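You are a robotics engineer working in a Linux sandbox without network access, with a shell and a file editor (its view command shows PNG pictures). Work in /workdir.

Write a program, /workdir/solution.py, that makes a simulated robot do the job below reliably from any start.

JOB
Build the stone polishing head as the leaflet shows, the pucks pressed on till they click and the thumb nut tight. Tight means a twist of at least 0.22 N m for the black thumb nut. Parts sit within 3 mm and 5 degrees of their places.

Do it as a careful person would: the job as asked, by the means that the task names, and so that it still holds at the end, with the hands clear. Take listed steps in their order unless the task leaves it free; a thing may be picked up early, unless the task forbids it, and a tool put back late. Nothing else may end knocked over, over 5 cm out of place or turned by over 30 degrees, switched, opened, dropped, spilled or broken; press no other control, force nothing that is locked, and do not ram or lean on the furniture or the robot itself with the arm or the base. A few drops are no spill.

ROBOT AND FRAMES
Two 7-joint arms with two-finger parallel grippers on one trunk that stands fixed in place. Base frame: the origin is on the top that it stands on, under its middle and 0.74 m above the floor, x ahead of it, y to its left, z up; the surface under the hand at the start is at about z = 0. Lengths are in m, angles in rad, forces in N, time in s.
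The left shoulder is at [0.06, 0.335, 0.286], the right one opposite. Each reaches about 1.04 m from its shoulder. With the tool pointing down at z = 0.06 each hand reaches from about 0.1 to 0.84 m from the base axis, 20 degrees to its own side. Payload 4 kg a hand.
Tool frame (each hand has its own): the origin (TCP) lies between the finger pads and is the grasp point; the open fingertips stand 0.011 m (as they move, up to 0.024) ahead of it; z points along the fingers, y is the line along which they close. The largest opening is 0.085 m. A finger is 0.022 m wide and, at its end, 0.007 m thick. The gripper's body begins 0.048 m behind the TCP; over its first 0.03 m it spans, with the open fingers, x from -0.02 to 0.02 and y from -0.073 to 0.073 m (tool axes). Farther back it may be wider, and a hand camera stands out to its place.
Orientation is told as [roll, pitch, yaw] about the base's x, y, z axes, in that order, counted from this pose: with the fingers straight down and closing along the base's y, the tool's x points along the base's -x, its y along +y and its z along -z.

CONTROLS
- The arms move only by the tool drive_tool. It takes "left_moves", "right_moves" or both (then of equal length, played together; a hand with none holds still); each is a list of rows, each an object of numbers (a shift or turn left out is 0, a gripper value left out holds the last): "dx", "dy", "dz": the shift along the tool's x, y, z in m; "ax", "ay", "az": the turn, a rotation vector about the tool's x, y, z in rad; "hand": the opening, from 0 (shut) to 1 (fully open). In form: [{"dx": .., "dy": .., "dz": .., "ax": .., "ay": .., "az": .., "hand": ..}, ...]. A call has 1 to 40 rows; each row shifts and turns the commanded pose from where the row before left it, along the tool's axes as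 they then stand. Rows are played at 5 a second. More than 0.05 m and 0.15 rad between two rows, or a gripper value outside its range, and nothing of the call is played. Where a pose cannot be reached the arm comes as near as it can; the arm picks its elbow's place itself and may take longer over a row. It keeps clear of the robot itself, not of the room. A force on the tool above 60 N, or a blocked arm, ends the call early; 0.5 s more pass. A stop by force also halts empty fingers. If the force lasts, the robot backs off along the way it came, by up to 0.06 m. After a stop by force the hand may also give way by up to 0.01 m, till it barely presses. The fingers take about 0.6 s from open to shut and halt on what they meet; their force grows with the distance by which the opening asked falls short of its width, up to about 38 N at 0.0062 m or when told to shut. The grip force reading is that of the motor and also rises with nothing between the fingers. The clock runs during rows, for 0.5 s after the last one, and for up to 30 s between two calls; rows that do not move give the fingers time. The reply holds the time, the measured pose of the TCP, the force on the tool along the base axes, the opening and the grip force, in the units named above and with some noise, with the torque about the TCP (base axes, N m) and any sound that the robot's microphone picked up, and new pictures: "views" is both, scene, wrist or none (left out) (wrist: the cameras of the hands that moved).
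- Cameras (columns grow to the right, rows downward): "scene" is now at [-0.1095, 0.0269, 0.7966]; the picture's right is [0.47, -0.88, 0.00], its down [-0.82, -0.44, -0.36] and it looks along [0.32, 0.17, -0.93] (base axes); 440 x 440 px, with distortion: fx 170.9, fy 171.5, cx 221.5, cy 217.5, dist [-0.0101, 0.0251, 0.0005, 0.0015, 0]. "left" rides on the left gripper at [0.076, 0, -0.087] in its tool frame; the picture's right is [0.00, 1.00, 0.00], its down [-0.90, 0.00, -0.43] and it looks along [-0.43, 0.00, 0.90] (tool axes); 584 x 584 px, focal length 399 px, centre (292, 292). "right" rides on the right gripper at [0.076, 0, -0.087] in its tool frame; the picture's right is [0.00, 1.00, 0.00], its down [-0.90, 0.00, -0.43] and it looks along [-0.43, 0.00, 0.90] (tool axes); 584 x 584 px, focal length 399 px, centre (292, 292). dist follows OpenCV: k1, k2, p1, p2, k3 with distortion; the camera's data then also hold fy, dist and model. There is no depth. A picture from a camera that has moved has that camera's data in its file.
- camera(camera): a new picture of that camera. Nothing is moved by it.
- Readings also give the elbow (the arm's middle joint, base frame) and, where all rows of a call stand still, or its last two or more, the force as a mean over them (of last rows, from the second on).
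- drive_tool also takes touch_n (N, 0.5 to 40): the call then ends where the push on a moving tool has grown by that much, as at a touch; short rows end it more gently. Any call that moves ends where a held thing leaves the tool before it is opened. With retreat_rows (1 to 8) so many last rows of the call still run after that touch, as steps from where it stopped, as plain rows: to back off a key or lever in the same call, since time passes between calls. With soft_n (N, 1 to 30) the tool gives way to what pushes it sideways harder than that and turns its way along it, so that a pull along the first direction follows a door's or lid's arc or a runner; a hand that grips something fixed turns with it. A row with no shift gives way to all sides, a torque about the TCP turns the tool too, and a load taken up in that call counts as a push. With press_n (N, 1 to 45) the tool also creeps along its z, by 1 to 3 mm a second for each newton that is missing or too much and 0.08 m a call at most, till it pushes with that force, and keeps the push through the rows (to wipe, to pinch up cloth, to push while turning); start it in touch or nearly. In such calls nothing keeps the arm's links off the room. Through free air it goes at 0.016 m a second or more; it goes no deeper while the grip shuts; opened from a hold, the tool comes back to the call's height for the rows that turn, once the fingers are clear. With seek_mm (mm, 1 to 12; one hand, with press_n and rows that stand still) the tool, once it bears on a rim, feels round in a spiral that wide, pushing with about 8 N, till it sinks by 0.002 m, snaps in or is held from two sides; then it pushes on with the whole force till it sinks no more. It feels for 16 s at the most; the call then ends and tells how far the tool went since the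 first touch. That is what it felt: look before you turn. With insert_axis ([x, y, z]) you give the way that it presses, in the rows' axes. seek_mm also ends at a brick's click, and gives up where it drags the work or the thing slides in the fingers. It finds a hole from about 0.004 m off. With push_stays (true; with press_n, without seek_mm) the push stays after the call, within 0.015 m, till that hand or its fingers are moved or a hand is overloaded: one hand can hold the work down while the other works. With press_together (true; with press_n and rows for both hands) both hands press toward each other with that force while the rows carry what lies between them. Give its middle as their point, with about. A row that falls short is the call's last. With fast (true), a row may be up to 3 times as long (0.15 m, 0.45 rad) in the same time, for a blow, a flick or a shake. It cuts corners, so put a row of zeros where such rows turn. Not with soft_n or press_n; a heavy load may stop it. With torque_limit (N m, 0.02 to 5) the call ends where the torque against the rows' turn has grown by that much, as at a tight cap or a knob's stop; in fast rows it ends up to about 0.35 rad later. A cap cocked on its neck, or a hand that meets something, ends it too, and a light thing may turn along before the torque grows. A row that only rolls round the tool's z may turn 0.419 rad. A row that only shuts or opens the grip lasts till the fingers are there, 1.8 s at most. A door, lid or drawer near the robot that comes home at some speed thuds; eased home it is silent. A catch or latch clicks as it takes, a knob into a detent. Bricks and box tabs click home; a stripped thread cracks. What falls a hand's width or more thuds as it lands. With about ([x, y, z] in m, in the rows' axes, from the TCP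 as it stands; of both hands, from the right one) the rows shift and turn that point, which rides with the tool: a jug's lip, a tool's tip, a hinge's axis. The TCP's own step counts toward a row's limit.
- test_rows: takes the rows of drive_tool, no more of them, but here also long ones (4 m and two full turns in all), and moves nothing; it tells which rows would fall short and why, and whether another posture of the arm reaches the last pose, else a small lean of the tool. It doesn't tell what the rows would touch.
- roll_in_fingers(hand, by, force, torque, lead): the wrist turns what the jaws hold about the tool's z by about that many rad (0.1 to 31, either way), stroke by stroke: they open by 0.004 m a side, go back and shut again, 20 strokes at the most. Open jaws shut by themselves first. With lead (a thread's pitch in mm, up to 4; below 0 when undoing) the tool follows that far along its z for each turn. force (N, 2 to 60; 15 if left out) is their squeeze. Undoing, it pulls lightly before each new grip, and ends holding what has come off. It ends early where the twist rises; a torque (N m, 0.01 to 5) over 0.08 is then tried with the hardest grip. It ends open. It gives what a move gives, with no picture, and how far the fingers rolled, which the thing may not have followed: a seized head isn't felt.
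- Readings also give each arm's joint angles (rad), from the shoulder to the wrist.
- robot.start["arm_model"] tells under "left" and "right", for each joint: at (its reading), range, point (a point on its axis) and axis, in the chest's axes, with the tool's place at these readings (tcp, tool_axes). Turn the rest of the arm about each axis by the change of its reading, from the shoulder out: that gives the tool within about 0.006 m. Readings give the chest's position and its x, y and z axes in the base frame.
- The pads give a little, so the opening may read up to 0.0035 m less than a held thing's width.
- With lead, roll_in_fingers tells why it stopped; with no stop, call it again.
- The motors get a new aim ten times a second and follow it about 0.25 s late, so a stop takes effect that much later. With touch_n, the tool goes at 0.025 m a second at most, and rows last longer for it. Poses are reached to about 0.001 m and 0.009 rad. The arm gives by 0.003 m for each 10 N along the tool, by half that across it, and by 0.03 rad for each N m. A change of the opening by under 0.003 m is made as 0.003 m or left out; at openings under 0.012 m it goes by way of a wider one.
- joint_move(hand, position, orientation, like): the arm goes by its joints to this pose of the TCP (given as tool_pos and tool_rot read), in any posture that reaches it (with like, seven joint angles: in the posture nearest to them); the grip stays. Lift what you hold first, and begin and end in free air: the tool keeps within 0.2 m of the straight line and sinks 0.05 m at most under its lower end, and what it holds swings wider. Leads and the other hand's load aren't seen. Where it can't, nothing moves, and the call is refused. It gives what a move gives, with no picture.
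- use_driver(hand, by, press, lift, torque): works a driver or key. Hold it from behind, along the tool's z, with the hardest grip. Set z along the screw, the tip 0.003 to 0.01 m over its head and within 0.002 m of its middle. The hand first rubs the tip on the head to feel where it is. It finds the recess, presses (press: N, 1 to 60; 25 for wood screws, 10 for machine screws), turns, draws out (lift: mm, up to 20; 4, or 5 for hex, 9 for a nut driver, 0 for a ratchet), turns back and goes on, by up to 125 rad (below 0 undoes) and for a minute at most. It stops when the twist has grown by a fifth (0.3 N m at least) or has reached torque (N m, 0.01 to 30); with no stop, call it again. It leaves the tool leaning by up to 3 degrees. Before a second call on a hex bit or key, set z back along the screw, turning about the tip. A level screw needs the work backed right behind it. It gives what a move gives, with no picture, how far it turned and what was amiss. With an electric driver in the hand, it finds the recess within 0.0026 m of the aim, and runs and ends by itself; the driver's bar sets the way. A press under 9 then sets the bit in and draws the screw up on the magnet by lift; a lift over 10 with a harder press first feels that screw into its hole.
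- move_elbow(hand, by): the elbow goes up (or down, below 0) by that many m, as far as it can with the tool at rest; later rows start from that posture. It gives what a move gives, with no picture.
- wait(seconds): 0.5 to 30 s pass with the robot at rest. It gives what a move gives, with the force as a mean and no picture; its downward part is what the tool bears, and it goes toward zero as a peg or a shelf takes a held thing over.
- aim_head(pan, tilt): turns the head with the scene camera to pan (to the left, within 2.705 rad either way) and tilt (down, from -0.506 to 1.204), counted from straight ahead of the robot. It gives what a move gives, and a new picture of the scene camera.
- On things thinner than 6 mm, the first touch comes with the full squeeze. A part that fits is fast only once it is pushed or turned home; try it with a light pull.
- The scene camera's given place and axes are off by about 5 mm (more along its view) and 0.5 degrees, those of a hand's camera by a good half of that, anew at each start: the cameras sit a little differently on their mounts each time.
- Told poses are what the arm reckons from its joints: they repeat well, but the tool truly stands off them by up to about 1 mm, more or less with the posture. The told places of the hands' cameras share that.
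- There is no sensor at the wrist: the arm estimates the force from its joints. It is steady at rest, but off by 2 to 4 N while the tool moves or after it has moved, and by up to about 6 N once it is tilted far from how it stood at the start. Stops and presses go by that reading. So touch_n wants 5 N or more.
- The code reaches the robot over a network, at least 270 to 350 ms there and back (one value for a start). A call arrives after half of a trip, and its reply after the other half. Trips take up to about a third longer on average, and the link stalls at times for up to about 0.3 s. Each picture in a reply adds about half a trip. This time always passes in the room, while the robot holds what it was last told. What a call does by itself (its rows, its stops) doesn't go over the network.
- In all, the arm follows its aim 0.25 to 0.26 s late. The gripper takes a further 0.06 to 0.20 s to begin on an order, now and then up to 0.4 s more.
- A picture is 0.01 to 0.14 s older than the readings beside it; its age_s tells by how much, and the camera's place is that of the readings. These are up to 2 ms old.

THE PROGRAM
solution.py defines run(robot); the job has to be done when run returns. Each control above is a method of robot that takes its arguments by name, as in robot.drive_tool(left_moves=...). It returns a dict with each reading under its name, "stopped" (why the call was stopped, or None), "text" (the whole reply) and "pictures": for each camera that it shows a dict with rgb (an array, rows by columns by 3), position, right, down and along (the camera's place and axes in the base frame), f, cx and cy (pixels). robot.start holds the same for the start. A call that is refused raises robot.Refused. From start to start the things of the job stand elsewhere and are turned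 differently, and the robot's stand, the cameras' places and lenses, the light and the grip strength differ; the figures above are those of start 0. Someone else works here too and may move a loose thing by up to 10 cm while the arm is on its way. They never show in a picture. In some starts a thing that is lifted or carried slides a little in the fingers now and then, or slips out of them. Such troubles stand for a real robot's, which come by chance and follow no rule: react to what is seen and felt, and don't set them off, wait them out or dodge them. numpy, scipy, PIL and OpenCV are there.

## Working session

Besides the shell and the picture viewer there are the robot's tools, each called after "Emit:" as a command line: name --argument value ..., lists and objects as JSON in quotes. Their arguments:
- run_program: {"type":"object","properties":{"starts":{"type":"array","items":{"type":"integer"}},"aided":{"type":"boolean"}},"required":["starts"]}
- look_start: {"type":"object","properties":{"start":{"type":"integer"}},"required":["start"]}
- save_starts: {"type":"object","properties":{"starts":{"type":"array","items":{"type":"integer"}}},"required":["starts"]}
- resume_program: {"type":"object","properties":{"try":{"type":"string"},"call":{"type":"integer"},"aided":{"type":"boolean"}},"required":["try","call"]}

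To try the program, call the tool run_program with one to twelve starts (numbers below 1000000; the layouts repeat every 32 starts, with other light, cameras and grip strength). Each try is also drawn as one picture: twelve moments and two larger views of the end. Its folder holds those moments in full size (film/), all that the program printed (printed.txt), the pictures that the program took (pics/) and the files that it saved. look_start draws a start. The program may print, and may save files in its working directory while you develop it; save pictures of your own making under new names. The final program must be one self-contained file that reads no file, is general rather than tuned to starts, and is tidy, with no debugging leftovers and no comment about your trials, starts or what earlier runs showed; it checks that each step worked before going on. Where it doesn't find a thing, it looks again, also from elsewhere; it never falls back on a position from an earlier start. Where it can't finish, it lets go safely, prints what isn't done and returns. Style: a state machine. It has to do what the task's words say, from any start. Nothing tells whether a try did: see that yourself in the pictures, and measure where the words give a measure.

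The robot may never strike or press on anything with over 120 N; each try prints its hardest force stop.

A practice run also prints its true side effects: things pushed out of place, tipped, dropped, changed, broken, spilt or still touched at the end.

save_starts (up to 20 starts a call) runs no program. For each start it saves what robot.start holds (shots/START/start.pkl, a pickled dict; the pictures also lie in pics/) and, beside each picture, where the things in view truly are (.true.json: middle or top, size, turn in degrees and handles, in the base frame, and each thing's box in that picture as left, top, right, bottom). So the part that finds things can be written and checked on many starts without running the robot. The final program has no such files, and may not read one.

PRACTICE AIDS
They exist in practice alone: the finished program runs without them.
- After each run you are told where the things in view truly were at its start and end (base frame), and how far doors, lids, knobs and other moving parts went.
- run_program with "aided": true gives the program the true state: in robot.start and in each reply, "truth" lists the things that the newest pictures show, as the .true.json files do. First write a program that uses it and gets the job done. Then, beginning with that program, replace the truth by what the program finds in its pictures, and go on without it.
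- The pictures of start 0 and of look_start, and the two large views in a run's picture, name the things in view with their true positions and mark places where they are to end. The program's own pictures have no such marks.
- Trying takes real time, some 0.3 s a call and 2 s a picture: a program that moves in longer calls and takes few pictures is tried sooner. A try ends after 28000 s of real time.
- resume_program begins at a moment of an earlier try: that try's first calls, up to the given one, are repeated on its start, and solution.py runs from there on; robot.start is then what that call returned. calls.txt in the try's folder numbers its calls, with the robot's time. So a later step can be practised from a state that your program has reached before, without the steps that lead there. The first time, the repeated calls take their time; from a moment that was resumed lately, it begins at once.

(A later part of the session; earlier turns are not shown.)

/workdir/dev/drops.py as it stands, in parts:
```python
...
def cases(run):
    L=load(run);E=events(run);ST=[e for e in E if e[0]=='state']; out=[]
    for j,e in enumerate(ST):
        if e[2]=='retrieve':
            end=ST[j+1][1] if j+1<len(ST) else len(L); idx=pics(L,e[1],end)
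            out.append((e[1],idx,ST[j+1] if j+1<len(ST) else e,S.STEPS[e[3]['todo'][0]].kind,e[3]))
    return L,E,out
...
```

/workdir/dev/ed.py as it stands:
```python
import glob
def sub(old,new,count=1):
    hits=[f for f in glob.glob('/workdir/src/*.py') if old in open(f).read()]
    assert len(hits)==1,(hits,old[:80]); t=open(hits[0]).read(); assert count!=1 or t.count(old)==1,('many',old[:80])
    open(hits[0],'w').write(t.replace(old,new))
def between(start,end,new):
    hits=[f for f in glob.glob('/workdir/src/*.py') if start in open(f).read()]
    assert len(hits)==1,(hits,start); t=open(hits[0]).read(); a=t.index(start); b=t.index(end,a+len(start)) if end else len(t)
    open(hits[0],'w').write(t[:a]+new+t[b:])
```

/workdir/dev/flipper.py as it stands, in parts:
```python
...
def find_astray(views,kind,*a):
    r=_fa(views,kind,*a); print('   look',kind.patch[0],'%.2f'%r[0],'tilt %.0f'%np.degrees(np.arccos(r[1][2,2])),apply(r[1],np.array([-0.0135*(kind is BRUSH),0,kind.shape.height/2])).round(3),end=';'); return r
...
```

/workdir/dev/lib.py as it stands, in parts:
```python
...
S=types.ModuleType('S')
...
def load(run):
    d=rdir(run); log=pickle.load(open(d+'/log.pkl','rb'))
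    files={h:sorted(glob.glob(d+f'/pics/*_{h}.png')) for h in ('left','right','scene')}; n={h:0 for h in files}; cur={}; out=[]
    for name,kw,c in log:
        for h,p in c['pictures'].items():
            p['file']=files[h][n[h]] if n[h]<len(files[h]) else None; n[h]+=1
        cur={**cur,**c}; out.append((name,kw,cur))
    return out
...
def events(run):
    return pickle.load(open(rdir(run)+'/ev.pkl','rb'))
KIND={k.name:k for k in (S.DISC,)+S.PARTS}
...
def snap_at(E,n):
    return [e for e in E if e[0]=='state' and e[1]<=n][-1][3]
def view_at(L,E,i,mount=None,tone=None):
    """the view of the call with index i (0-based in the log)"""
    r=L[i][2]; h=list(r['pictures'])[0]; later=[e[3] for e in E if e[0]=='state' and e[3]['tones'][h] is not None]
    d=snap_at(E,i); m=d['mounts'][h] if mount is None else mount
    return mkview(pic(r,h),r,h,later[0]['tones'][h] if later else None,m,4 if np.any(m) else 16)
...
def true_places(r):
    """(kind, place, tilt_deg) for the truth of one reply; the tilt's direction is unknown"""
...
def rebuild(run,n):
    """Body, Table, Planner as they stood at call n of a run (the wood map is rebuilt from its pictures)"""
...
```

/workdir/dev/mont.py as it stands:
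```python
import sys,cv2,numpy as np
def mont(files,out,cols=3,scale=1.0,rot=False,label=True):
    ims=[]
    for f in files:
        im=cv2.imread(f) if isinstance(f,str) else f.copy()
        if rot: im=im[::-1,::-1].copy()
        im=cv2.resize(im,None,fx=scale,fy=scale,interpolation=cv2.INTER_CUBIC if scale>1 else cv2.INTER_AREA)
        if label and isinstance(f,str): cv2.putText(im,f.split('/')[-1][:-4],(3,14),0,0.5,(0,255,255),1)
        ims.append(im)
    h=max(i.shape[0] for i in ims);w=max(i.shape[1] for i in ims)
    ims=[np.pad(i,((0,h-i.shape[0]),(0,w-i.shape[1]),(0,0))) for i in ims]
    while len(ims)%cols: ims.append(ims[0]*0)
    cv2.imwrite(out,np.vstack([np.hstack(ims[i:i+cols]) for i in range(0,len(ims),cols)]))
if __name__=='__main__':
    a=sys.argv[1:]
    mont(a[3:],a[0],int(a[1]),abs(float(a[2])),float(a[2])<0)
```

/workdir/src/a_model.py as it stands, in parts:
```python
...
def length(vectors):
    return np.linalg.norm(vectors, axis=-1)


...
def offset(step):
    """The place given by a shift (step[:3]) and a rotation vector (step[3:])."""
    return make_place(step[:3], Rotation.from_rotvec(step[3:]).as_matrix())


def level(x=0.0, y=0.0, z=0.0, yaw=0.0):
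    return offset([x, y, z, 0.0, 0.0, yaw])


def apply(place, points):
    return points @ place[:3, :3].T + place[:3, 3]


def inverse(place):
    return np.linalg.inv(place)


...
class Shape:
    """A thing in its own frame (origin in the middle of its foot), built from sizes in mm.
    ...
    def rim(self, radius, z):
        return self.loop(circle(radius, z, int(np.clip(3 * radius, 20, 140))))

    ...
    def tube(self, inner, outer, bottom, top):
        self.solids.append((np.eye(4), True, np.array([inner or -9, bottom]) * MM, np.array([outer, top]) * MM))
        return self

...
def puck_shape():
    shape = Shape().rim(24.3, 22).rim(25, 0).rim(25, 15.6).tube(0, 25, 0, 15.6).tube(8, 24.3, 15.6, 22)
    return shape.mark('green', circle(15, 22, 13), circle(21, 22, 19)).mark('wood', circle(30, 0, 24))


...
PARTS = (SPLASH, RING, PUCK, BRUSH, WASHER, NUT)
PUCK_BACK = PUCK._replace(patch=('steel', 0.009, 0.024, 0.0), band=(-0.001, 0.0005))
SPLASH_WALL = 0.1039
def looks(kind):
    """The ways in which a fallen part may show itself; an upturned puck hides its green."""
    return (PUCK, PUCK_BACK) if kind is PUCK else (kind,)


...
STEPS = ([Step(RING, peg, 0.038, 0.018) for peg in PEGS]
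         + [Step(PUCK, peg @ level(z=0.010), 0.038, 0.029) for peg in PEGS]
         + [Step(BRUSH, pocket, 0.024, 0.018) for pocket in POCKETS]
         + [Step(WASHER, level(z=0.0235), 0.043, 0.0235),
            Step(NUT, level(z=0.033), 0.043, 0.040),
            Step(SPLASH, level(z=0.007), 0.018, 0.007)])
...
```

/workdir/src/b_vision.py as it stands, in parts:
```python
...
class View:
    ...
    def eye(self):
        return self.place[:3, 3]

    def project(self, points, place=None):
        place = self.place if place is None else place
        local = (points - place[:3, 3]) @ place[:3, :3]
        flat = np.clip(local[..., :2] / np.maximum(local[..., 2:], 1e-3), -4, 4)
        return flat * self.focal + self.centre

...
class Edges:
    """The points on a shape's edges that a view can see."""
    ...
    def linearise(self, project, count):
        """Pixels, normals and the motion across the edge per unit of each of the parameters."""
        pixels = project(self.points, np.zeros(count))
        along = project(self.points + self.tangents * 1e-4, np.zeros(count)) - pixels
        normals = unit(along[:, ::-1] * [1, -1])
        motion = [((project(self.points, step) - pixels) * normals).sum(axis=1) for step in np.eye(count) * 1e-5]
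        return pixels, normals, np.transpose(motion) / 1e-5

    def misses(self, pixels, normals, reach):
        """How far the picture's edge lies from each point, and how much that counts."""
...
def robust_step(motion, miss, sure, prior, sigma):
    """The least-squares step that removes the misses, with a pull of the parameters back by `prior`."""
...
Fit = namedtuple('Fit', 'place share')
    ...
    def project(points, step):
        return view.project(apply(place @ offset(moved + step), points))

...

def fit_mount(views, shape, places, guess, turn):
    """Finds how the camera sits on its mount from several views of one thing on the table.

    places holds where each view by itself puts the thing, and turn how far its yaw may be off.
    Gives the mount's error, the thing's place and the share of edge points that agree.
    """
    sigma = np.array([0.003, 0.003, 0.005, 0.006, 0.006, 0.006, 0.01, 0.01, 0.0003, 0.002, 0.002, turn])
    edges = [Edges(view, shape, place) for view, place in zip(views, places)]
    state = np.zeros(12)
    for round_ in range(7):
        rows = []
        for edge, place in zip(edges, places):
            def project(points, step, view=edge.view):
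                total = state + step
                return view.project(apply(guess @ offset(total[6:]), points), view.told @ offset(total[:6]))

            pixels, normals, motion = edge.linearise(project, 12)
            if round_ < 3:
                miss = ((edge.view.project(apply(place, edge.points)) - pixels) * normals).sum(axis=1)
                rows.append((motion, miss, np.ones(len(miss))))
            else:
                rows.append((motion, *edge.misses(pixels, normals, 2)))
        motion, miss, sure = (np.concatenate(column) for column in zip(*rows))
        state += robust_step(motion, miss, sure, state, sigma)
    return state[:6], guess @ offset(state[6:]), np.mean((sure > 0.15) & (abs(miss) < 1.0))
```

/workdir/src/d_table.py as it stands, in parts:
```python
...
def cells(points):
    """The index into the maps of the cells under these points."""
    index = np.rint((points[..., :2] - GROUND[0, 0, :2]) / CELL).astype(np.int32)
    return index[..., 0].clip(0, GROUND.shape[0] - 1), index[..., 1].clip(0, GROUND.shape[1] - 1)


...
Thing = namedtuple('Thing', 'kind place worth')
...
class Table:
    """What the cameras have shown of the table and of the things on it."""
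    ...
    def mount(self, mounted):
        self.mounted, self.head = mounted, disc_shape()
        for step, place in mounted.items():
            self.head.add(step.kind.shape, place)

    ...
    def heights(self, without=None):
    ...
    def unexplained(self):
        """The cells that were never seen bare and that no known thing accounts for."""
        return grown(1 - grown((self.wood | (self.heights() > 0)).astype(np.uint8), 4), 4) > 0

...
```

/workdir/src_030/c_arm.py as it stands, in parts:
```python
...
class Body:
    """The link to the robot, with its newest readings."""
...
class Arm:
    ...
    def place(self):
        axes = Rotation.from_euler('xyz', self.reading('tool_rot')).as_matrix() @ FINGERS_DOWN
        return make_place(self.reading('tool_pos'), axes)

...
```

View /workdir/dev/m.png

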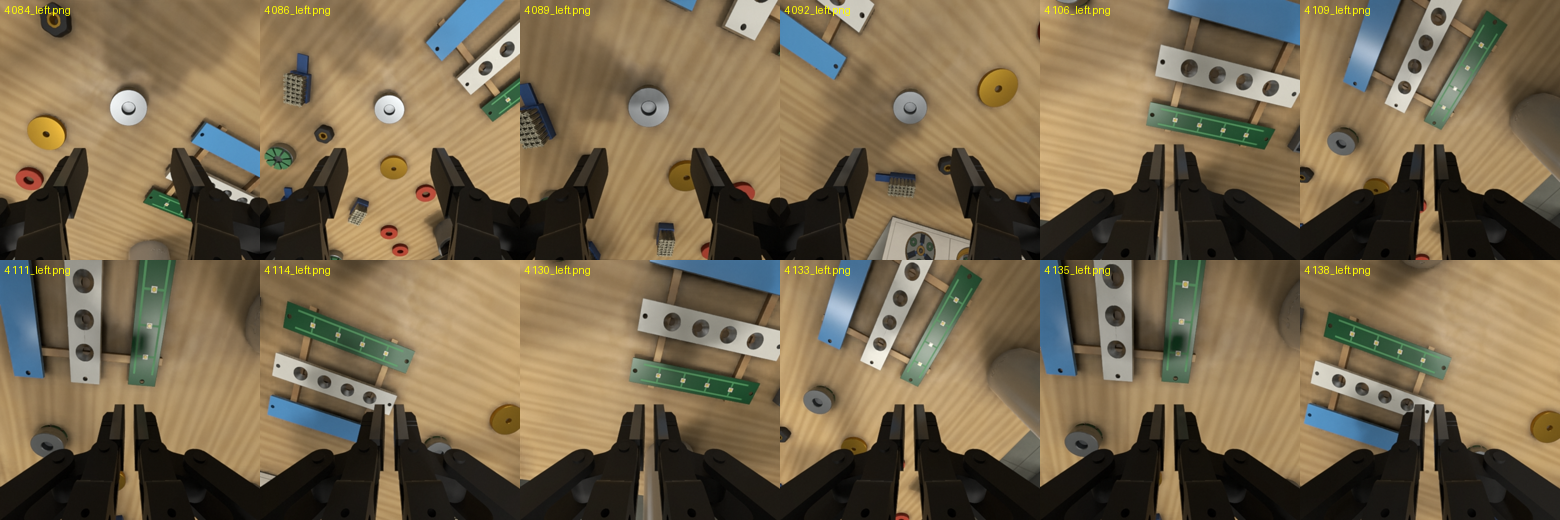

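```bash
cd /workdir/dev && nproc && cat > mkcases.py <<'E'
from drops import *
import os
from multiprocessing import Pool
def one(run):
    out=[]
    try: L,E,C=cases(run)
    except Exception as e: return out
    for n,idx,nxt,kind,d in C:
        if len(idx)<2 or d['disc'] is None: continue
        if nxt[2] not in('salvage',) and len(idx)<3: continue
        T=[(p,t) for i in idx for k,p,t in true_places(L[i][2]) if k is kind]
        if not T: continue
        sites=[d['disc']@S.STEPS[k].site for k in range(12) if k not in d['todo']]
        known=[p for k,p,w in nxt[3]['things'] if k==kind.name and w>S.SURE]
        T=[(p,t) for p,t in T if t>3 or all(S.length(p[:3,3]-s[:3,3])>0.006 for s in sites+known)]
        if not T: continue
        v=view_at(L,E,idx[0]); aim=v.eye+v.place[:3,2]*(v.eye[2]-0.04)/-v.place[2,2]
        T.sort(key=lambda x:S.length(x[0][:2,3]-aim[:2]))
        out.append((run,n,idx,nxt[1],kind.name,T[0][0],T[0][1],aim))
    return out
if __name__=='__main__':
    runs=[f"{int(os.path.basename(d)[:3])}:{d.split('start')[1]}" for d in sorted(glob.glob('/workdir/runs/*')) if os.path.exists(d+'/ev.pkl') and int(os.path.basename(d)[:3])>=16]
    with Pool(2) as p: R=sum(p.map(one,runs,1),[])
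    pickle.dump(R,open('cases.pkl','wb'))
    for i,r in enumerate(R): print(i,r[0],r[1],len(r[2]),r[4][:7],r[5][:3,3].round(3),r[6],'off %.2f'%S.length(r[5][:2,3]-r[7][:2]))
E
python3 mkcases.py
```

```text
2
0 17:15 88 4 cushion [0.223 0.133 0.023] 0 off 0.05
1 17:15 151 4 cushion [0.357 0.079 0.023] 12 off 0.05
2 17:15 213 4 puck [0.29  0.079 0.028] 30 off 0.03
3 17:15 286 4 puck [0.296 0.169 0.03 ] 31 off 0.00
4 17:15 560 4 thumb n [0.28  0.003 0.004] 14 off 0.03
5 17:15 609 4 splash  [0.36  0.266 0.027] 15 off 0.05
6 17:20 49 4 cushion [0.279 0.162 0.02 ] 37 off 0.04
7 17:20 111 4 cushion [0.359 0.189 0.022] 11 off 0.02
8 17:20 173 4 cushion [0.293 0.258 0.022] 10 off 0.04
9 17:20 264 4 puck [0.429 0.178 0.01 ] 29 off 0.06
10 17:20 304 4 puck [0.256 0.232 0.023] 0 off 0.05
11 17:20 449 4 brush b [0.361 0.147 0.022] 13 off 0.00
12 17:20 632 4 thumb n [0.332 0.228 0.04 ] 36 off 0.01
13 17:29 71 4 cushion [0.34  0.189 0.028] 29 off 0.05
14 17:29 229 4 puck [0.333 0.087 0.022] 9 off 0.02
15 17:29 271 4 brush b [ 0.403 -0.049  0.   ] 180 off 0.08
16 17:29 317 4 brush b [0.381 0.014 0.011] 22 off 0.04
17 17:8 149 4 puck [0.265 0.251 0.018] 0 off 0.07
18 17:8 240 4 brush b [0.377 0.225 0.02 ] 4 off 0.05
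19 17:8 377 4 washer [0.366 0.1   0.011] 25 off 0.02
20 17:8 418 4 washer [0.334 0.224 0.032] 34 off 0.03
21 20:51 120 4 cushion [0.349 0.148 0.013] 42 off 0.02
22 20:51 238 4 cushion [0.5   0.469 0.016] 90 off 0.24
23 20:75 54 4 cushion [-0.055  0.382  0.   ] 0 off 0.31
24 20:92 563 4 splash  [0.336 0.689 0.007] 0 off 0.02
25 32:10 53 4 brush b [0.605 0.138 0.02 ] 92 off 0.04
26 32:17 58 4 brush b [0.6   0.264 0.02 ] 92 off 0.03
27 33:10 87 4 brush b [0.051 0.824 0.   ] 180 off 0.02
28 33:10 159 4 puck [ 0.55  -0.001  0.014] 90 off 0.02
29 33:4 62 4 puck [ 0.35  -0.124  0.   ] 180 off 0.02
30 33:4 84 4 puck [ 0.35  -0.124  0.   ] 180 off 0.20
31 33:4 105 4 puck [ 0.35  -0.124  0.   ] 180 off 0.20
32 33:4 124 4 puck [ 0.35  -0.124  0.   ] 180 off 0.21
33 33:4 146 4 puck [ 0.35  -0.124  0.   ] 180 off 0.22
34 33:4 169 4 puck [ 0.35  -0.124  0.   ] 180 off 0.21
35 33:4 193 4 puck [ 0.35  -0.124  0.   ] 180 off 0.21
36 33:4 236 4 brush b [ 0.393 -0.114  0.02 ] 92 off 0.04
37 33:4 290 4 puck [ 0.331 -0.136  0.   ] 180 off 0.03
38 33:4 315 4 puck [ 0.331 -0.136  0.   ] 180 off 0.19
39 33:4 337 4 puck [ 0.331 -0.136  0.   ] 180 off 0.19
40 33:4 357 4 puck [ 0.331 -0.136  0.   ] 180 off 0.26
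41 33:4 379 3 puck [ 0.331 -0.136  0.   ] 180 off 0.33
42 33:4 405 4 puck [ 0.331 -0.136  0.   ] 180 off 0.32
43 33:4 421 4 puck [ 0.331 -0.136  0.   ] 180 off 0.31
44 33:4 463 4 thumb n [0.449 0.051 0.008] 90 off 0.02
45 33:4 519 4 brush b [ 0.482 -0.038  0.02 ] 92 off 0.04
46 33:4 548 3 brush b [ 0.414 -0.169 -0.003] 92 off 0.10
47 33:4 581 4 washer [ 0.396 -0.023  0.022] 90 off 0.02
```

```bash
cd /workdir/dev && python3 - <<'E'
from ed import *
sub("shape = Shape().rim(24.3, 22).rim(25, 0).rim(25, 15.6).tube(","shape = Shape().rim(24.3, 22).rim(25, 0).rim(8.7, 0).rim(25, 15.6).tube(")
sub('''def fit_mount(''','''def fit_in_views(views, shape, place):
    """Lays a shape's edges on those of several views at once, with all shifts and turns free."""
    middle, sigma = level(*shape.points.mean(axis=0)), np.repeat([0.004, 0.15], 3)

    def moved(step):
        return place @ middle @ offset(step) @ inverse(middle)

    for reach in (9, 7, 5, 4, 3, 2, 2, 2):
        rows = []
        for view in views:
            edges = Edges(view, shape, place)
            if len(edges.points) >= 12:
                pixels, normals, motion = edges.linearise(lambda points, step: view.project(apply(moved(step), points)), 6)
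                rows.append((motion, *edges.misses(pixels, normals, reach)))
        if len(rows) < 2:
            return Fit(place, 0.0)
        motion, miss, sure = (np.concatenate(column) for column in zip(*rows))
        place = moved(robust_step(3 / max(reach, 3) * motion, 3 / max(reach, 3) * miss, sure, np.zeros(6), sigma))
    return Fit(place, np.mean((sure > 0.15) & (abs(miss) < 1.2)))


def fit_mount(''')
E
cat > ca.py <<'E'
from lib import *
import os,time
from multiprocessing import Pool
CASES=pickle.load(open('/workdir/dev/cases.pkl','rb'))
H={'cushion ring':10,'puck':22,'brush block':34,'washer':9,'thumb nut':16,'splash ring':28}
def setup(i):
    run,n,idx,m,name,true,tilt,aim=CASES[i]; L=load(run);E=events(run); f=f'/tmp/case{i}.pkl'
    if not os.path.exists(f):
        b,tb,P,d=rebuild(run,m); pickle.dump((tb.wood,tb.seen,tb.hints),open(f,'wb'))
    d=snap_at(E,m)
    class R: start=L[0][2]
    b=S.Body(R); b.readings=dict(L[min(m,len(L))-1][2]); tb=S.Table(b.arms); tb.wood,tb.seen,tb.hints=pickle.load(open(f,'rb'))
    tb.outline=d['outline'];tb.leaflets=d['leaflets'];tb.disc=d['disc'];tb.things=[S.Thing(KIND[k],p,w) for k,p,w in d['things']]
    if not run.startswith(('32','33','34','35')): tb.mount({st:st.site for k,st in enumerate(S.STEPS) if k not in d['todo']})
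    return tb,[view_at(L,E,j) for j in idx],KIND[name],aim,b
def err(i,place):
    run,n,idx,m,name,true,tilt,aim=CASES[i]; mid=np.array([-0.0135*(name[0]=='b'),0,H[name]/2000])
    return '%5.1fmm %3.0f/%-3d'%(S.length(S.apply(place,mid)-S.apply(true,mid))*1000,np.degrees(np.arccos(np.clip(place[2,2],-1,1))),tilt)
E
cat > t_ca1.py <<'E'
from ca import *
def one(i):
    tb,views,kind,aim,b=setup(i); floor=S.ndimage.minimum_filter(tb.heights(),3)+tb.unexplained(); out=[];txt=''
    for look in S.looks(kind):
        share,place=S.find_astray(views,look,aim,tb.known(),lambda p:floor[S.cells(p)]); f=S.fit_in_views(views,kind.shape,place); out.append(place)
        txt+=f'\n{i:2d} {CASES[i][0]:6s}{kind.name[:6]:7s}{look.patch[0]:6s} col {share:5.2f} {err(i,place)} edge {f.share:.2f} {err(i,f.place)}'
    return txt,out
if __name__=='__main__':
    ids=[int(a) for a in sys.argv[1:]] or [i for i in range(len(CASES)) if i not in (32,33,34,39,41,42)]
    with Pool(2) as p: R=p.map(one,ids,1)
    print(''.join(t for t,_ in R)); pickle.dump(dict(zip(ids,[o for _,o in R])),open('/tmp/found.pkl','wb'))
E
time OMP_NUM_THREADS=1 python3 t_ca1.py
```

```text
/workdir/src/b_vision.py:287: RuntimeWarning: Mean of empty slice.
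  middle = level(*points.mean(axis=0))
numpy/_core/_methods.py:136: RuntimeWarning: invalid value encountered in divide
  ret = um.true_divide(
/workdir/src/b_vision.py:287: RuntimeWarning: Mean of empty slice.
  middle = level(*points.mean(axis=0))
numpy/_core/_methods.py:136: RuntimeWarning: invalid value encountered in divide
  ret = um.true_divide(
multiprocessing.pool.RemoteTraceback: 
"""
Traceback (most recent call last):
  File "/workdir/dev/t_ca1.py", line 5, in one
    share,place=S.find_astray(views,look,aim,tb.known(),lambda p:floor[S.cells(p)]); f=S.fit_in_views(views,kind.shape,place); out.append(place)
                ~~~~~~~~~~~~~^^^^^^^^^^^^^^^^^^^^^^^^^^^^^^^^^^^^^^^^^^^^^^^^^^^^^^
  File "/workdir/src/b_vision.py", line 311, in find_astray
    places = make_place(seeds - (axes @ random.choice(points, 12000)[..., None])[..., 0], axes)
                                        ~~~~~~~~~~~~~^^^^^^^^^^^^^^^
  File "numpy/random/_generator.pyx", line 869, in numpy.random._generator.Generator.choice
ValueError: a cannot be empty unless no samples are taken
"""

The above exception was the direct cause of the following exception:

Traceback (most recent call last):
  File "/workdir/dev/t_ca1.py", line 10, in <module>
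    with Pool(2) as p: R=p.map(one,ids,1)
                         ~~~~~^^^^^^^^^^^
ValueError: a cannot be empty unless no samples are taken

real	4m7.088s
user	6m58.771s
sys	0m44.945s
```

```bash
cd /workdir/dev && python3 - <<'E'
from ed import *
sub("band=(-0.001, 0.0005))","band=(0, 0.001))")
E
time OMP_NUM_THREADS=1 python3 t_ca1.py
```

```text
 0 17:15 cushio red    col  0.84   1.8mm   3/0   edge 0.85   0.9mm   1/0  
 1 17:15 cushio red    col  0.79   1.5mm  13/12  edge 0.85   1.0mm  12/12 
 2 17:15 puck   green  col  0.84   1.6mm  30/30  edge 0.62   1.2mm  26/30 
 2 17:15 puck   steel  col  0.02 229.5mm 126/30  edge 0.00 229.5mm 126/30 
 3 17:15 puck   green  col  0.79   1.3mm  32/31  edge 0.76   1.1mm  31/31 
 3 17:15 puck   steel  col  0.09 254.9mm  60/31  edge 0.00 254.9mm  60/31 
 4 17:15 thumb  dark   col  0.86   1.9mm  16/14  edge 0.83   1.2mm  16/14 
 5 17:15 splash brass  col  0.61   0.7mm  15/15  edge 0.66   0.8mm  15/15 
 6 17:20 cushio red    col  0.92   0.6mm  30/37  edge 0.91   0.3mm  36/37 
 7 17:20 cushio red    col  0.92   0.7mm   7/11  edge 0.86   1.0mm  10/11 
 8 17:20 cushio red    col  0.81   0.5mm   9/10  edge 0.87   0.2mm   9/10 
 9 17:20 puck   green  col  0.79   1.1mm  29/29  edge 0.81   0.5mm  29/29 
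 9 17:20 puck   steel  col  0.37 205.9mm 100/29  edge 0.26 208.9mm  97/29 
10 17:20 puck   green  col  0.53   1.0mm   2/0   edge 0.69   1.1mm   1/0  
10 17:20 puck   steel  col  0.01 183.2mm  87/0   edge 0.06 177.5mm  89/0  
11 17:20 brush  blue   col  0.68   2.3mm  18/13  edge 0.79   2.1mm  18/13 
12 17:20 thumb  dark   col  0.84   1.3mm  31/36  edge 0.73   0.3mm  37/36 
13 17:29 cushio red    col  0.94   0.8mm  26/29  edge 0.89   1.5mm  29/29 
14 17:29 puck   green  col  0.71   0.9mm   8/9   edge 0.70   0.8mm   9/9  
14 17:29 puck   steel  col  0.20 209.7mm 101/9   edge 0.25 206.4mm  86/9  
15 17:29 brush  blue   col  0.62   0.5mm 168/180 edge 0.89   2.7mm 176/180
16 17:29 brush  blue   col  0.58  72.7mm 159/22  edge 0.92  71.9mm 176/22 
17 17:8  puck   green  col  0.59   2.5mm   6/0   edge 0.74   1.0mm   1/0  
17 17:8  puck   steel  col  0.06 293.3mm  86/0   edge 0.00 293.3mm  86/0  
18 17:8  brush  blue   col  0.34   2.7mm   5/4   edge 0.74   0.9mm   5/4  
19 17:8  washer brass  col  0.84   1.5mm  28/25  edge 0.80   0.6mm  26/25 
20 17:8  washer brass  col  0.76   1.6mm  32/34  edge 0.84   1.2mm  35/34 
21 20:51 cushio red    col  0.08   3.8mm  73/42  edge 0.28   4.5mm  72/42 
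22 20:51 cushio red    col  0.06  54.6mm  90/90  edge 0.00  54.6mm  90/90 
23 20:75 cushio red    col  0.04 115.5mm  40/0   edge 0.00 115.5mm  40/0  
24 20:92 splash brass  col  0.36   4.4mm   3/0   edge 0.73   0.9mm   0/0  
25 32:10 brush  blue   col  0.17  20.9mm  87/92  edge 0.60  19.5mm  85/92 
26 32:17 brush  blue   col  0.18  26.2mm  83/92  edge 0.32  25.8mm  86/92 
27 33:10 brush  blue   col  0.79   5.7mm 152/180 edge 0.90   1.5mm 179/180
28 33:10 puck   green  col  0.85   1.3mm  90/90  edge 0.84   1.2mm  90/90 
28 33:10 puck   steel  col  0.45   7.9mm 106/90  edge 0.32   4.0mm 114/90 
29 33:4  puck   green  col  0.27 175.7mm  25/180 edge 0.37 178.9mm  26/180
29 33:4  puck   steel  col  0.90   1.1mm 176/180 edge 0.73   2.3mm 178/180
30 33:4  puck   green  col  0.29 183.6mm  39/180 edge 0.24 183.3mm  40/180
30 33:4  puck   steel  col  0.17   4.6mm 178/180 edge 0.83   3.9mm 179/180
31 33:4  puck   green  col  0.40 184.0mm  46/180 edge 0.25 184.0mm  44/180
31 33:4  puck   steel  col  0.16   1.5mm 179/180 edge 0.00   4.7mm 179/180
35 33:4  puck   green  col  0.58 249.6mm  60/180 edge 0.26 249.9mm  62/180
35 33:4  puck   steel  col  0.39 218.2mm 119/180 edge 0.22 221.4mm 120/180
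36 33:4  brush  blue   col  0.47   3.1mm  87/92  edge 0.86   1.9mm  93/92 
37 33:4  puck   green  col  0.16 174.0mm   6/180 edge 0.35 173.9mm  30/180
37 33:4  puck   steel  col  0.90   1.1mm 177/180 edge 0.66   2.3mm 178/180
38 33:4  puck   green  col  0.54 178.7mm  20/180 edge 0.23 178.6mm  29/180
38 33:4  puck   steel  col  0.55 206.6mm 120/180 edge 0.28 209.2mm 116/180
40 33:4  puck   green  col  0.50 244.2mm  41/180 edge 0.20 242.5mm  40/180
40 33:4  puck   steel  col  0.61 210.6mm 117/180 edge 0.21 209.8mm 111/180
43 33:4  puck   green  col  0.45 272.5mm  84/180 edge 0.31 273.0mm  83/180
43 33:4  puck   steel  col  0.65 349.7mm 109/180 edge 0.28 350.5mm 106/180
44 33:4  thumb  dark   col  0.69   4.0mm  84/90  edge 0.76   1.0mm  91/90 
45 33:4  brush  blue   col  0.41 126.4mm  92/92  edge 0.82 124.3mm  89/92 
46 33:4  brush  blue   col  0.31  96.1mm  63/92  edge 0.35 101.2mm  63/92 
47 33:4  washer brass  col  0.80   0.2mm  89/90  edge 0.89   1.5mm  90/90 
real	3m24.167s
user	5m35.575s
sys	0m44.754s
```

```bash
cd /workdir; ls; ls src dev; wc -l src/*; cat dev/build.py; cat dev/ed.py
```

```text
dev
pics
runs
shots
solution.py
src
src_014
src_016
src_018
src_020
src_024
src_030
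start0
dev:
a.png
appr2.pkl
b.png
build.py
c.png
ca.py
cal.pkl
calls.py
cases.pkl
clumsy.py
colors.py
common.py
disc.py
drops.py
e1.py
ed.py
endcheck.py
ev.py
exp1.py
exp2.py
fitdisc.py
fitdisc2.py
flipper.py
geo.py
grips.py
hand.py
harness.py
lastpics.py
lay0.png
lay1.png
layouts.py
lib.py
m.png
m2.png
maps.py
meas.py
mkcases.py
mont.py
o1.txt
o2.txt
p0.txt
p1.txt
probe_elbow.py
probe_head.py
sc0.png
sc1.png
setbacks.py
show.py
sideview.py
sight.pkl
sight.py
slides.py
strip.py
surv.py
swing.pkl
t1.py
t2.py
t3.py
t_appr.py
t_appr2.py
t_astray.py
t_blk.py
t_brush.py
t_ca1.py
t_cal0.py
t_cal1.py
t_check.py
t_check2.py
t_empty.py
t_lean.py
t_nut.py
t_plan.py
t_probe.py
t_roll0.py
t_roll1.py
t_roll2.py
t_spot.py
t_stray.py
t_survey.py
t_swing.py
t_vp.py
t_w.py
t_w2.py
t_wall.py
verify.py
x0.npy
xbase.py

src:
a_model.py
b_vision.py
c_arm.py
d_table.py
e_plan.py
f_job.py
   342 src/a_model.py
   369 src/b_vision.py
   280 src/c_arm.py
   247 src/d_table.py
   299 src/e_plan.py
   541 src/f_job.py
  2078 total
import sys,glob
txt=''.join(open(f).read() for f in sorted(glob.glob('/workdir/src/*.py')))
for extra in sys.argv[1:]: txt+='\n\n'+open(f'/workdir/dev/{extra}.py').read()
open('/workdir/solution.py','w').write(txt); compile(txt,'solution.py','exec'); print(txt.count('\n'),'lines')
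import glob
def sub(old,new,count=1):
    hits=[f for f in glob.glob('/workdir/src/*.py') if old in open(f).read()]
    assert len(hits)==1,(hits,old[:80]); t=open(hits[0]).read(); assert count!=1 or t.count(old)==1,('many',old[:80])
    open(hits[0],'w').write(t.replace(old,new))
def between(start,end,new):
    hits=[f for f in glob.glob('/workdir/src/*.py') if start in open(f).read()]
    assert len(hits)==1,(hits,start); t=open(hits[0]).read(); a=t.index(start); b=t.index(end,a+len(start)) if end else len(t)
    open(hits[0],'w').write(t[:a]+new+t[b:])
```

```bash
cd /workdir; cat src/a_model.py
```

```text
"""Builds the stone polishing head in the order of its leaflet.

Cushion rings and pucks go on the pegs of the drive disc, brush blocks in its
pockets, washer and thumb nut on its stud, and the splash ring round its rim.
Things are found by colour and then located by fitting their edges in the hand
cameras' pictures.  The class Job at the end is the state machine.

Lengths are in m and angles in rad.  A place is a 4 x 4 matrix in the base
frame.  A hand pose is [x, y, z, heading, tilt]: heading is the direction of the
hand's camera side, and tilt leans the wrist to that side about the line along
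which the fingers close, so that a part held with a tilt still stays level.
"""
import contextlib
import itertools
from collections import namedtuple
from dataclasses import dataclass

import cv2
import numpy as np
from scipy import ndimage
from scipy.spatial import ConvexHull
from scipy.spatial.transform import Rotation

MM = 0.001
TURN = 2 * np.pi


# ------------------------------------------------------------------ geometry

def wrap(angle, period=TURN):
    return (angle + period / 2) % period - period / 2


def excess(value, limit):
    return np.maximum(value - limit, 0)


def direction(angle):
    return np.stack([np.cos(angle), np.sin(angle)], axis=-1)


def length(vectors):
    return np.linalg.norm(vectors, axis=-1)


def unit(vectors):
    return vectors / np.maximum(length(vectors), 1e-12)[..., None]


def bearing(vectors):
    return np.arctan2(vectors[..., 1], vectors[..., 0])


def make_place(position, axes):
    place = np.tile(np.eye(4), np.shape(axes)[:-2] + (1, 1))
    place[..., :3, :3], place[..., :3, 3] = axes, position
    return place


def offset(step):
    """The place given by a shift (step[:3]) and a rotation vector (step[3:])."""
    return make_place(step[:3], Rotation.from_rotvec(step[3:]).as_matrix())


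def level(x=0.0, y=0.0, z=0.0, yaw=0.0):
    return offset([x, y, z, 0.0, 0.0, yaw])


def apply(place, points):
    return points @ place[:3, :3].T + place[:3, 3]


def inverse(place):
    return np.linalg.inv(place)


def yaw_of(place):
    return bearing(place[:3, 0])


def circle(radius, z, count):
    return np.c_[np.reshape(radius, (-1, 1)) * direction(np.arange(count) * TURN / count), np.full(count, z)]


def lattice(*axes):
    return np.array(list(itertools.product(*axes)), float)


# -------------------------------------------------------------------- shapes

class Shape:
    """A thing in its own frame (origin in the middle of its foot), built from sizes in mm.

    It consists of points on its edges, solids that hide such points, and marks:
    points that show a known colour.
    """

    def __init__(self):
        self.points = np.zeros((0, 3))
        self.tangents = np.zeros((0, 3))
        self.solids = []
        self.marks = []

    def loop(self, points):
        tangents = np.roll(points, -1, axis=0) - np.roll(points, 1, axis=0)
        return self._edge(points, tangents)

    def rim(self, radius, z):
        return self.loop(circle(radius, z, int(np.clip(3 * radius, 20, 140))))

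    def line(self, start, end):
        span = np.subtract(end, start)
        count = max(2, int(length(span) / 2.5))
        shares = (np.arange(count) + 0.7) / (count + 0.4)
        return self._edge(start + np.outer(shares, span), np.tile(span, (count, 1)))

    def _edge(self, points, tangents):
        self.points = np.vstack([self.points, points * MM])
        self.tangents = np.vstack([self.tangents, unit(tangents)])
        return self

    def tube(self, inner, outer, bottom, top):
        self.solids.append((np.eye(4), True, np.array([inner or -9, bottom]) * MM, np.array([outer, top]) * MM))
        return self

    def block(self, low, high):
        self.solids.append((np.eye(4), False, np.array(low) * MM, np.array(high) * MM))
        return self

    def box_edges(self, low, high):
        for start, end in itertools.combinations(lattice(*zip(low, high)), 2):
            if np.count_nonzero(end - start) == 1:
                self.line(start, end)
        return self

    def mark(self, colour, *points):
        self.marks.append((colour, np.vstack(points) * MM))
        return self

    def add(self, other, place):
        self.points = np.vstack([self.points, apply(place, other.points)])
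        self.tangents = np.vstack([self.tangents, other.tangents @ place[:3, :3].T])
        self.solids += [(into @ inverse(place), *rest) for into, *rest in other.solids]
        return self

    def contains(self, points):
        inside = np.zeros(points.shape[:-1], bool)
        for into, is_round, low, high in self.solids:
            local = apply(into, points)
            if is_round:
                local = np.stack([length(local[..., :2]), local[..., 2]], axis=-1)
            inside |= ((local > low + 0.1 * MM) & (local < high - 0.1 * MM)).all(axis=-1)
        return inside

    def hides(self, points, eye):
        """Which of the points the solids hide from the eye (both in the shape's frame)."""
        steps = np.r_[0.8, 1.5, np.arange(2.5, 62, 2.5)] * MM
        return self.contains(points[:, None] + unit(eye - points)[:, None] * steps[:, None]).any(axis=1)

    def faces(self, inner, bottom, top):
        """Points on the outside of the solids beyond a radius and between two heights, and the normals there."""
        bounds = zip(self.points.min(axis=0), self.points.max(axis=0))
        ticks = [np.arange(low - 3.2 * MM, high + 4 * MM, MM) for low, high in bounds]
        grid = np.stack(np.meshgrid(*ticks, indexing='ij'), axis=-1)
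        inside = self.contains(grid)
        wanted = (length(grid[..., :2]) > inner) & (grid[..., 2] > bottom) & (grid[..., 2] < top)
        outer = inside & ~ndimage.binary_erosion(inside) & wanted
        normals = -unit(np.stack(np.gradient(ndimage.gaussian_filter(inside.astype(float), 1)), axis=-1)[outer])
        return grid[outer] + 0.5 * MM * normals, normals

    def top(self, points):
        """How high the shape stands over these points of its ground plane."""
        top = np.zeros(points.shape[:-1])
        for into, is_round, low, high in self.solids:
            local = points @ into[:2, :2].T + into[:2, 3]
            local = length(local)[..., None] if is_round else local
            inside = ((local >= low[:-1]) & (local <= high[:-1])).all(axis=-1)
            top = np.maximum(top, inside * (high[-1] - into[2, 3]))
        return top

    @property
    def height(self):
        return np.vstack(list(self.corners()))[:, 2].max()

    def corners(self):
        """Sets of points whose hulls together enclose the solids."""
        for into, is_round, low, high in self.solids:
            if is_round:
                rims = np.stack([circle(max(radius, 0), z, 32) for radius, z in lattice(*zip(low, high))], axis=1)
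                yield from apply(inverse(into), np.hstack([rims, np.roll(rims, 1, axis=0)]))
            else:
                yield apply(inverse(into), lattice(*zip(low, high)))


def ring_shape():
    shape = Shape().rim(21.7, 9.8).rim(21.7, 0.3).rim(8.6, 9.2).rim(8.6, 0.8).tube(8.6, 21.7, 0.8, 9.2)
    return shape.mark('red', circle(12, 10, 10), circle(19, 10, 16)).mark('wood', circle(27, 0, 24))


def puck_shape():
    shape = Shape().rim(24.3, 22).rim(25, 0).rim(8.7, 0).rim(25, 15.6).tube(0, 25, 0, 15.6).tube(8, 24.3, 15.6, 22)
    return shape.mark('green', circle(15, 22, 13), circle(21, 22, 19)).mark('wood', circle(30, 0, 24))


def brush_shape():
    base, tongue = ((-24, -14, 0), (24, 14, 14)), ((-51, -8, 0), (-24, 8, 5))
    shape = Shape().box_edges(*base).box_edges(*tongue).block(*base).block(*tongue)
    shape.block((-23, -13, 14), (23, 13, 34))
    shape.mark('blue', lattice((-48, -42, -36, -30), (-5, 0, 5), (5,)),
               lattice((-18, -6, 6, 18), (-14, 14), (8,)), lattice((24,), (-8, 0, 8), (8,)))
    shape.mark('bristle', lattice((-18, -9, 0, 9, 18), (-9, 0, 9), (34,)))
    return shape.mark('wood', lattice((-20, -7, 7, 20), (-19, 19), (0,)), lattice((29,), (-10, 0, 10), (0,)),
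                      lattice((-48, -39, -30), (-14, 14), (0,)), lattice((-57,), (-5, 5), (0,)))


def washer_shape():
    shape = Shape().rim(27.8, 8.8).rim(28, 0).rim(4.6, 9).tube(4.6, 27.8, 0, 8.8)
    return shape.mark('brass', circle(10, 9, 8), circle(24, 9, 20)).mark('wood', circle(33, 0, 24))


def nut_shape():
    lobes = 15.8 + np.cos(6 * np.arange(54) * TURN / 54)
    shape = Shape().loop(circle(lobes - 0.8, 15.8, 54)).loop(circle(lobes, 0.8, 54)).rim(7.3, 16).rim(4.4, 15.6)
    shape.tube(0, 14, 0.8, 15.6).mark('dark', circle(12, 16, 18)).mark('shiny', circle(6.1, 16, 10))
    return shape.mark('wood', circle(22, 0, 24))


def splash_shape():
    shape = Shape().rim(107, 28).rim(100.7, 28).rim(107, 0).rim(100.7, 0).tube(100.7, 107, 0, 28)
    return shape.mark('brass', circle(104, 28, 60)).mark('wood', circle(116, 0, 30), circle(88, 0, 30))


PLATE = 18 * MM
PEGS = [level(yaw=k * TURN / 3) @ level(70 * MM, 0, PLATE) for k in range(3)]
POCKETS = [level(yaw=(k + 0.5) * TURN / 3) @ level(68 * MM, 0, PLATE) for k in range(3)]


def disc_shape():
    shape = Shape().rim(108, 7).rim(98.5, 18).rim(100, 16.5).tube(0, 108, 0, 7).tube(0, 100, 7, 16.5)
    shape.tube(0, 98.5, 16.5, 18).rim(3, 43).tube(0, 4, 18, 42)
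    peg = Shape().rim(6, 20).rim(8, 18).rim(8, 0).tube(0, 8, 0, 18).tube(0, 6, 18, 20)
    pocket = Shape().block((24.6, -17.6, 0), (27.6, 17.6, 6)).line((24.6, -14, 0), (24.6, 14, 0))
    for side in (-1, 1):
        near, far = sorted((14.6 * side, 17.6 * side))
        pocket.block((-27.6, near, 0), (24.6, far, 4))
        pocket.line((-24, near, 0), (24, near, 0)).line((-24, far, 0), (24, far, 0))
    for peg_place, pocket_place in zip(PEGS, POCKETS):
        shape.add(peg, peg_place).add(pocket, pocket_place)
    shape.mark('steel', circle(35, 18, 12), circle(96, 18, 36), circle(105, 7, 24))
    return shape.mark('wood', circle(116, 0, 48))


def leaflet_top(points):
    """How high a leaflet on its stand is; x runs back from the middle of its front edge."""
    depth, side = np.moveaxis(points, -1, 0)
    return ((depth > 0) & (depth < 0.195) & (abs(side) < 0.212)) * np.minimum(0.006 + 1.74 * depth, 0.268)


# radius: of the whole thing.  period: the turn after which it looks the same (0 if round).
# patch: colour, inner and outer radius and height of the patch by which it is spotted.
# band: the heights between which it has that colour.  width: between the fingers.
# squeeze: the opening asked for to hold it (rubber must stay round).  tips: how high over its
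# foot the fingertips stay.  roll: for a part that has fallen over, the height of its middle now
# and after each of the quarter turns that bring it upright.
Kind = namedtuple('Kind', 'name shape radius period patch band width squeeze tips roll', defaults=[()])
DISC = Kind('drive disc', disc_shape(), 0.108, TURN, ('steel', 0.0, 0.104, 0.014), None, None, None, None)
RING = Kind('cushion ring', ring_shape(), 0.022, 0, ('red', 0.009, 0.021, 0.007), (0, 0.01), 0.044, 0.041, 0.0018)
PUCK = Kind('puck', puck_shape(), 0.025, 0, ('green', 0.009, 0.024, 0.021), (0.017, 0.022), 0.05, 0, 0.003)
BRUSH = Kind('brush block', brush_shape(), 0.028, TURN, ('blue', 0.0, 0.007, 0.006), (0, 0.014), 0.028, 0, 0.007)
WASHER = Kind('washer', washer_shape(), 0.028, 0, ('brass', 0.006, 0.027, 0.007), (0, 0.009), 0.056, 0, 0.0018)
NUT = Kind('thumb nut', nut_shape(), 0.017, TURN / 6, ('dark', 0.008, 0.016, 0.012), (0, 0.016), 0.032, 0, 0.0045)
SPLASH = Kind('splash ring', splash_shape(), 0.107, 0, ('brass', 0.1, 0.108, 0.022), (0, 0.028), 0.0063, 0, 0.014)
PARTS = (SPLASH, RING, PUCK, BRUSH, WASHER, NUT)
PUCK_BACK = PUCK._replace(patch=('steel', 0.009, 0.024, 0.0), band=(0, 0.001))
SPLASH_WALL = 0.1039


def looks(kind):
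    """The ways in which a fallen part may show itself; an upturned puck hides its green."""
    return (PUCK, PUCK_BACK) if kind is PUCK else (kind,)


@dataclass(eq=False)
class Step:
    """A step of the leaflet."""
    kind: Kind
    site: np.ndarray  # the part's place on the disc
    entry: float  # the height of its foot where it meets its guide
    stop: float  # and where it comes to bear


STEPS = ([Step(RING, peg, 0.038, 0.018) for peg in PEGS]
         + [Step(PUCK, peg @ level(z=0.010), 0.038, 0.029) for peg in PEGS]
         + [Step(BRUSH, pocket, 0.024, 0.018) for pocket in POCKETS]
         + [Step(WASHER, level(z=0.0235), 0.043, 0.0235),
            Step(NUT, level(z=0.033), 0.043, 0.040),
            Step(SPLASH, level(z=0.007), 0.018, 0.007)])
THREAD_PITCH = 0.00125


# ---------------------------------------------------------------------- hand

FULL_OPENING = 0.085
FINGER_HALF_WIDTH = 0.011
CAMERA = make_place((0.076, 0, -0.087), np.transpose([(0, 1, 0), (-0.903, 0, -0.430), (-0.430, 0, 0.903)]))


def tip_reach(opening):
    """How far the fingertips stand ahead of the TCP."""
    return np.sqrt(0.0567 ** 2 - (opening / 2 - 0.0055) ** 2) - 0.032


def finger_pieces(opening):
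    """The fingers, their links and the palm as tapered boxes (8 corners each) in the tool frame."""
    tip, pad = tip_reach(opening), opening / 2
    finger = np.vstack([lattice((-0.011, 0.011), (pad, pad + 0.007), (tip,)),
                        lattice((-0.012, 0.012), (pad, pad + 0.013), (tip - 0.038,))])
    links = np.vstack([lattice((-0.02, 0.02), (pad + 0.002, pad + 0.032), (tip - 0.034,)),
                       lattice((-0.02, 0.02), (0.008, 0.075), (-0.06,))])
    palm = lattice((-0.02, 0.02), (-0.03, 0.03), (-0.048, -0.06))
    return [finger, finger * [1, -1, 1], links, links * [1, -1, 1], palm]


HAND_BODY = [lattice((-0.036, 0.036), (-0.04, 0.04), (-0.062, -0.33)),
             lattice((-0.022, 0.022), (-0.075, 0.075), (-0.06, -0.095)),
             lattice((0.036, 0.096), (-0.03, 0.03), (-0.082, -0.17)),
             lattice((-0.06, -0.036), (-0.03, 0.03), (-0.072, -0.118))]


def skin(corners, spacing):
    """Points spread over the faces of a tapered box."""
    cube = corners.reshape(2, 2, 2, 3)
    counts = [int(length(np.diff(cube, axis=axis)).max() / spacing) + 2 for axis in range(3)]
    shares = lattice(*[np.linspace(0, 1, count) for count in counts])
    shares = shares[(shares % 1 == 0).any(axis=1)]
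    return np.einsum('na,nb,nc,abcd->nd', *np.stack([1 - shares.T, shares.T], axis=-1), cube)


def hand_points(opening):
    pieces = finger_pieces(opening) + HAND_BODY
    spacings = (0.008, 0.008, 0.02, 0.02) + (0.04,) * 5
    return np.vstack([skin(piece, spacing) for piece, spacing in zip(pieces, spacings)])
```

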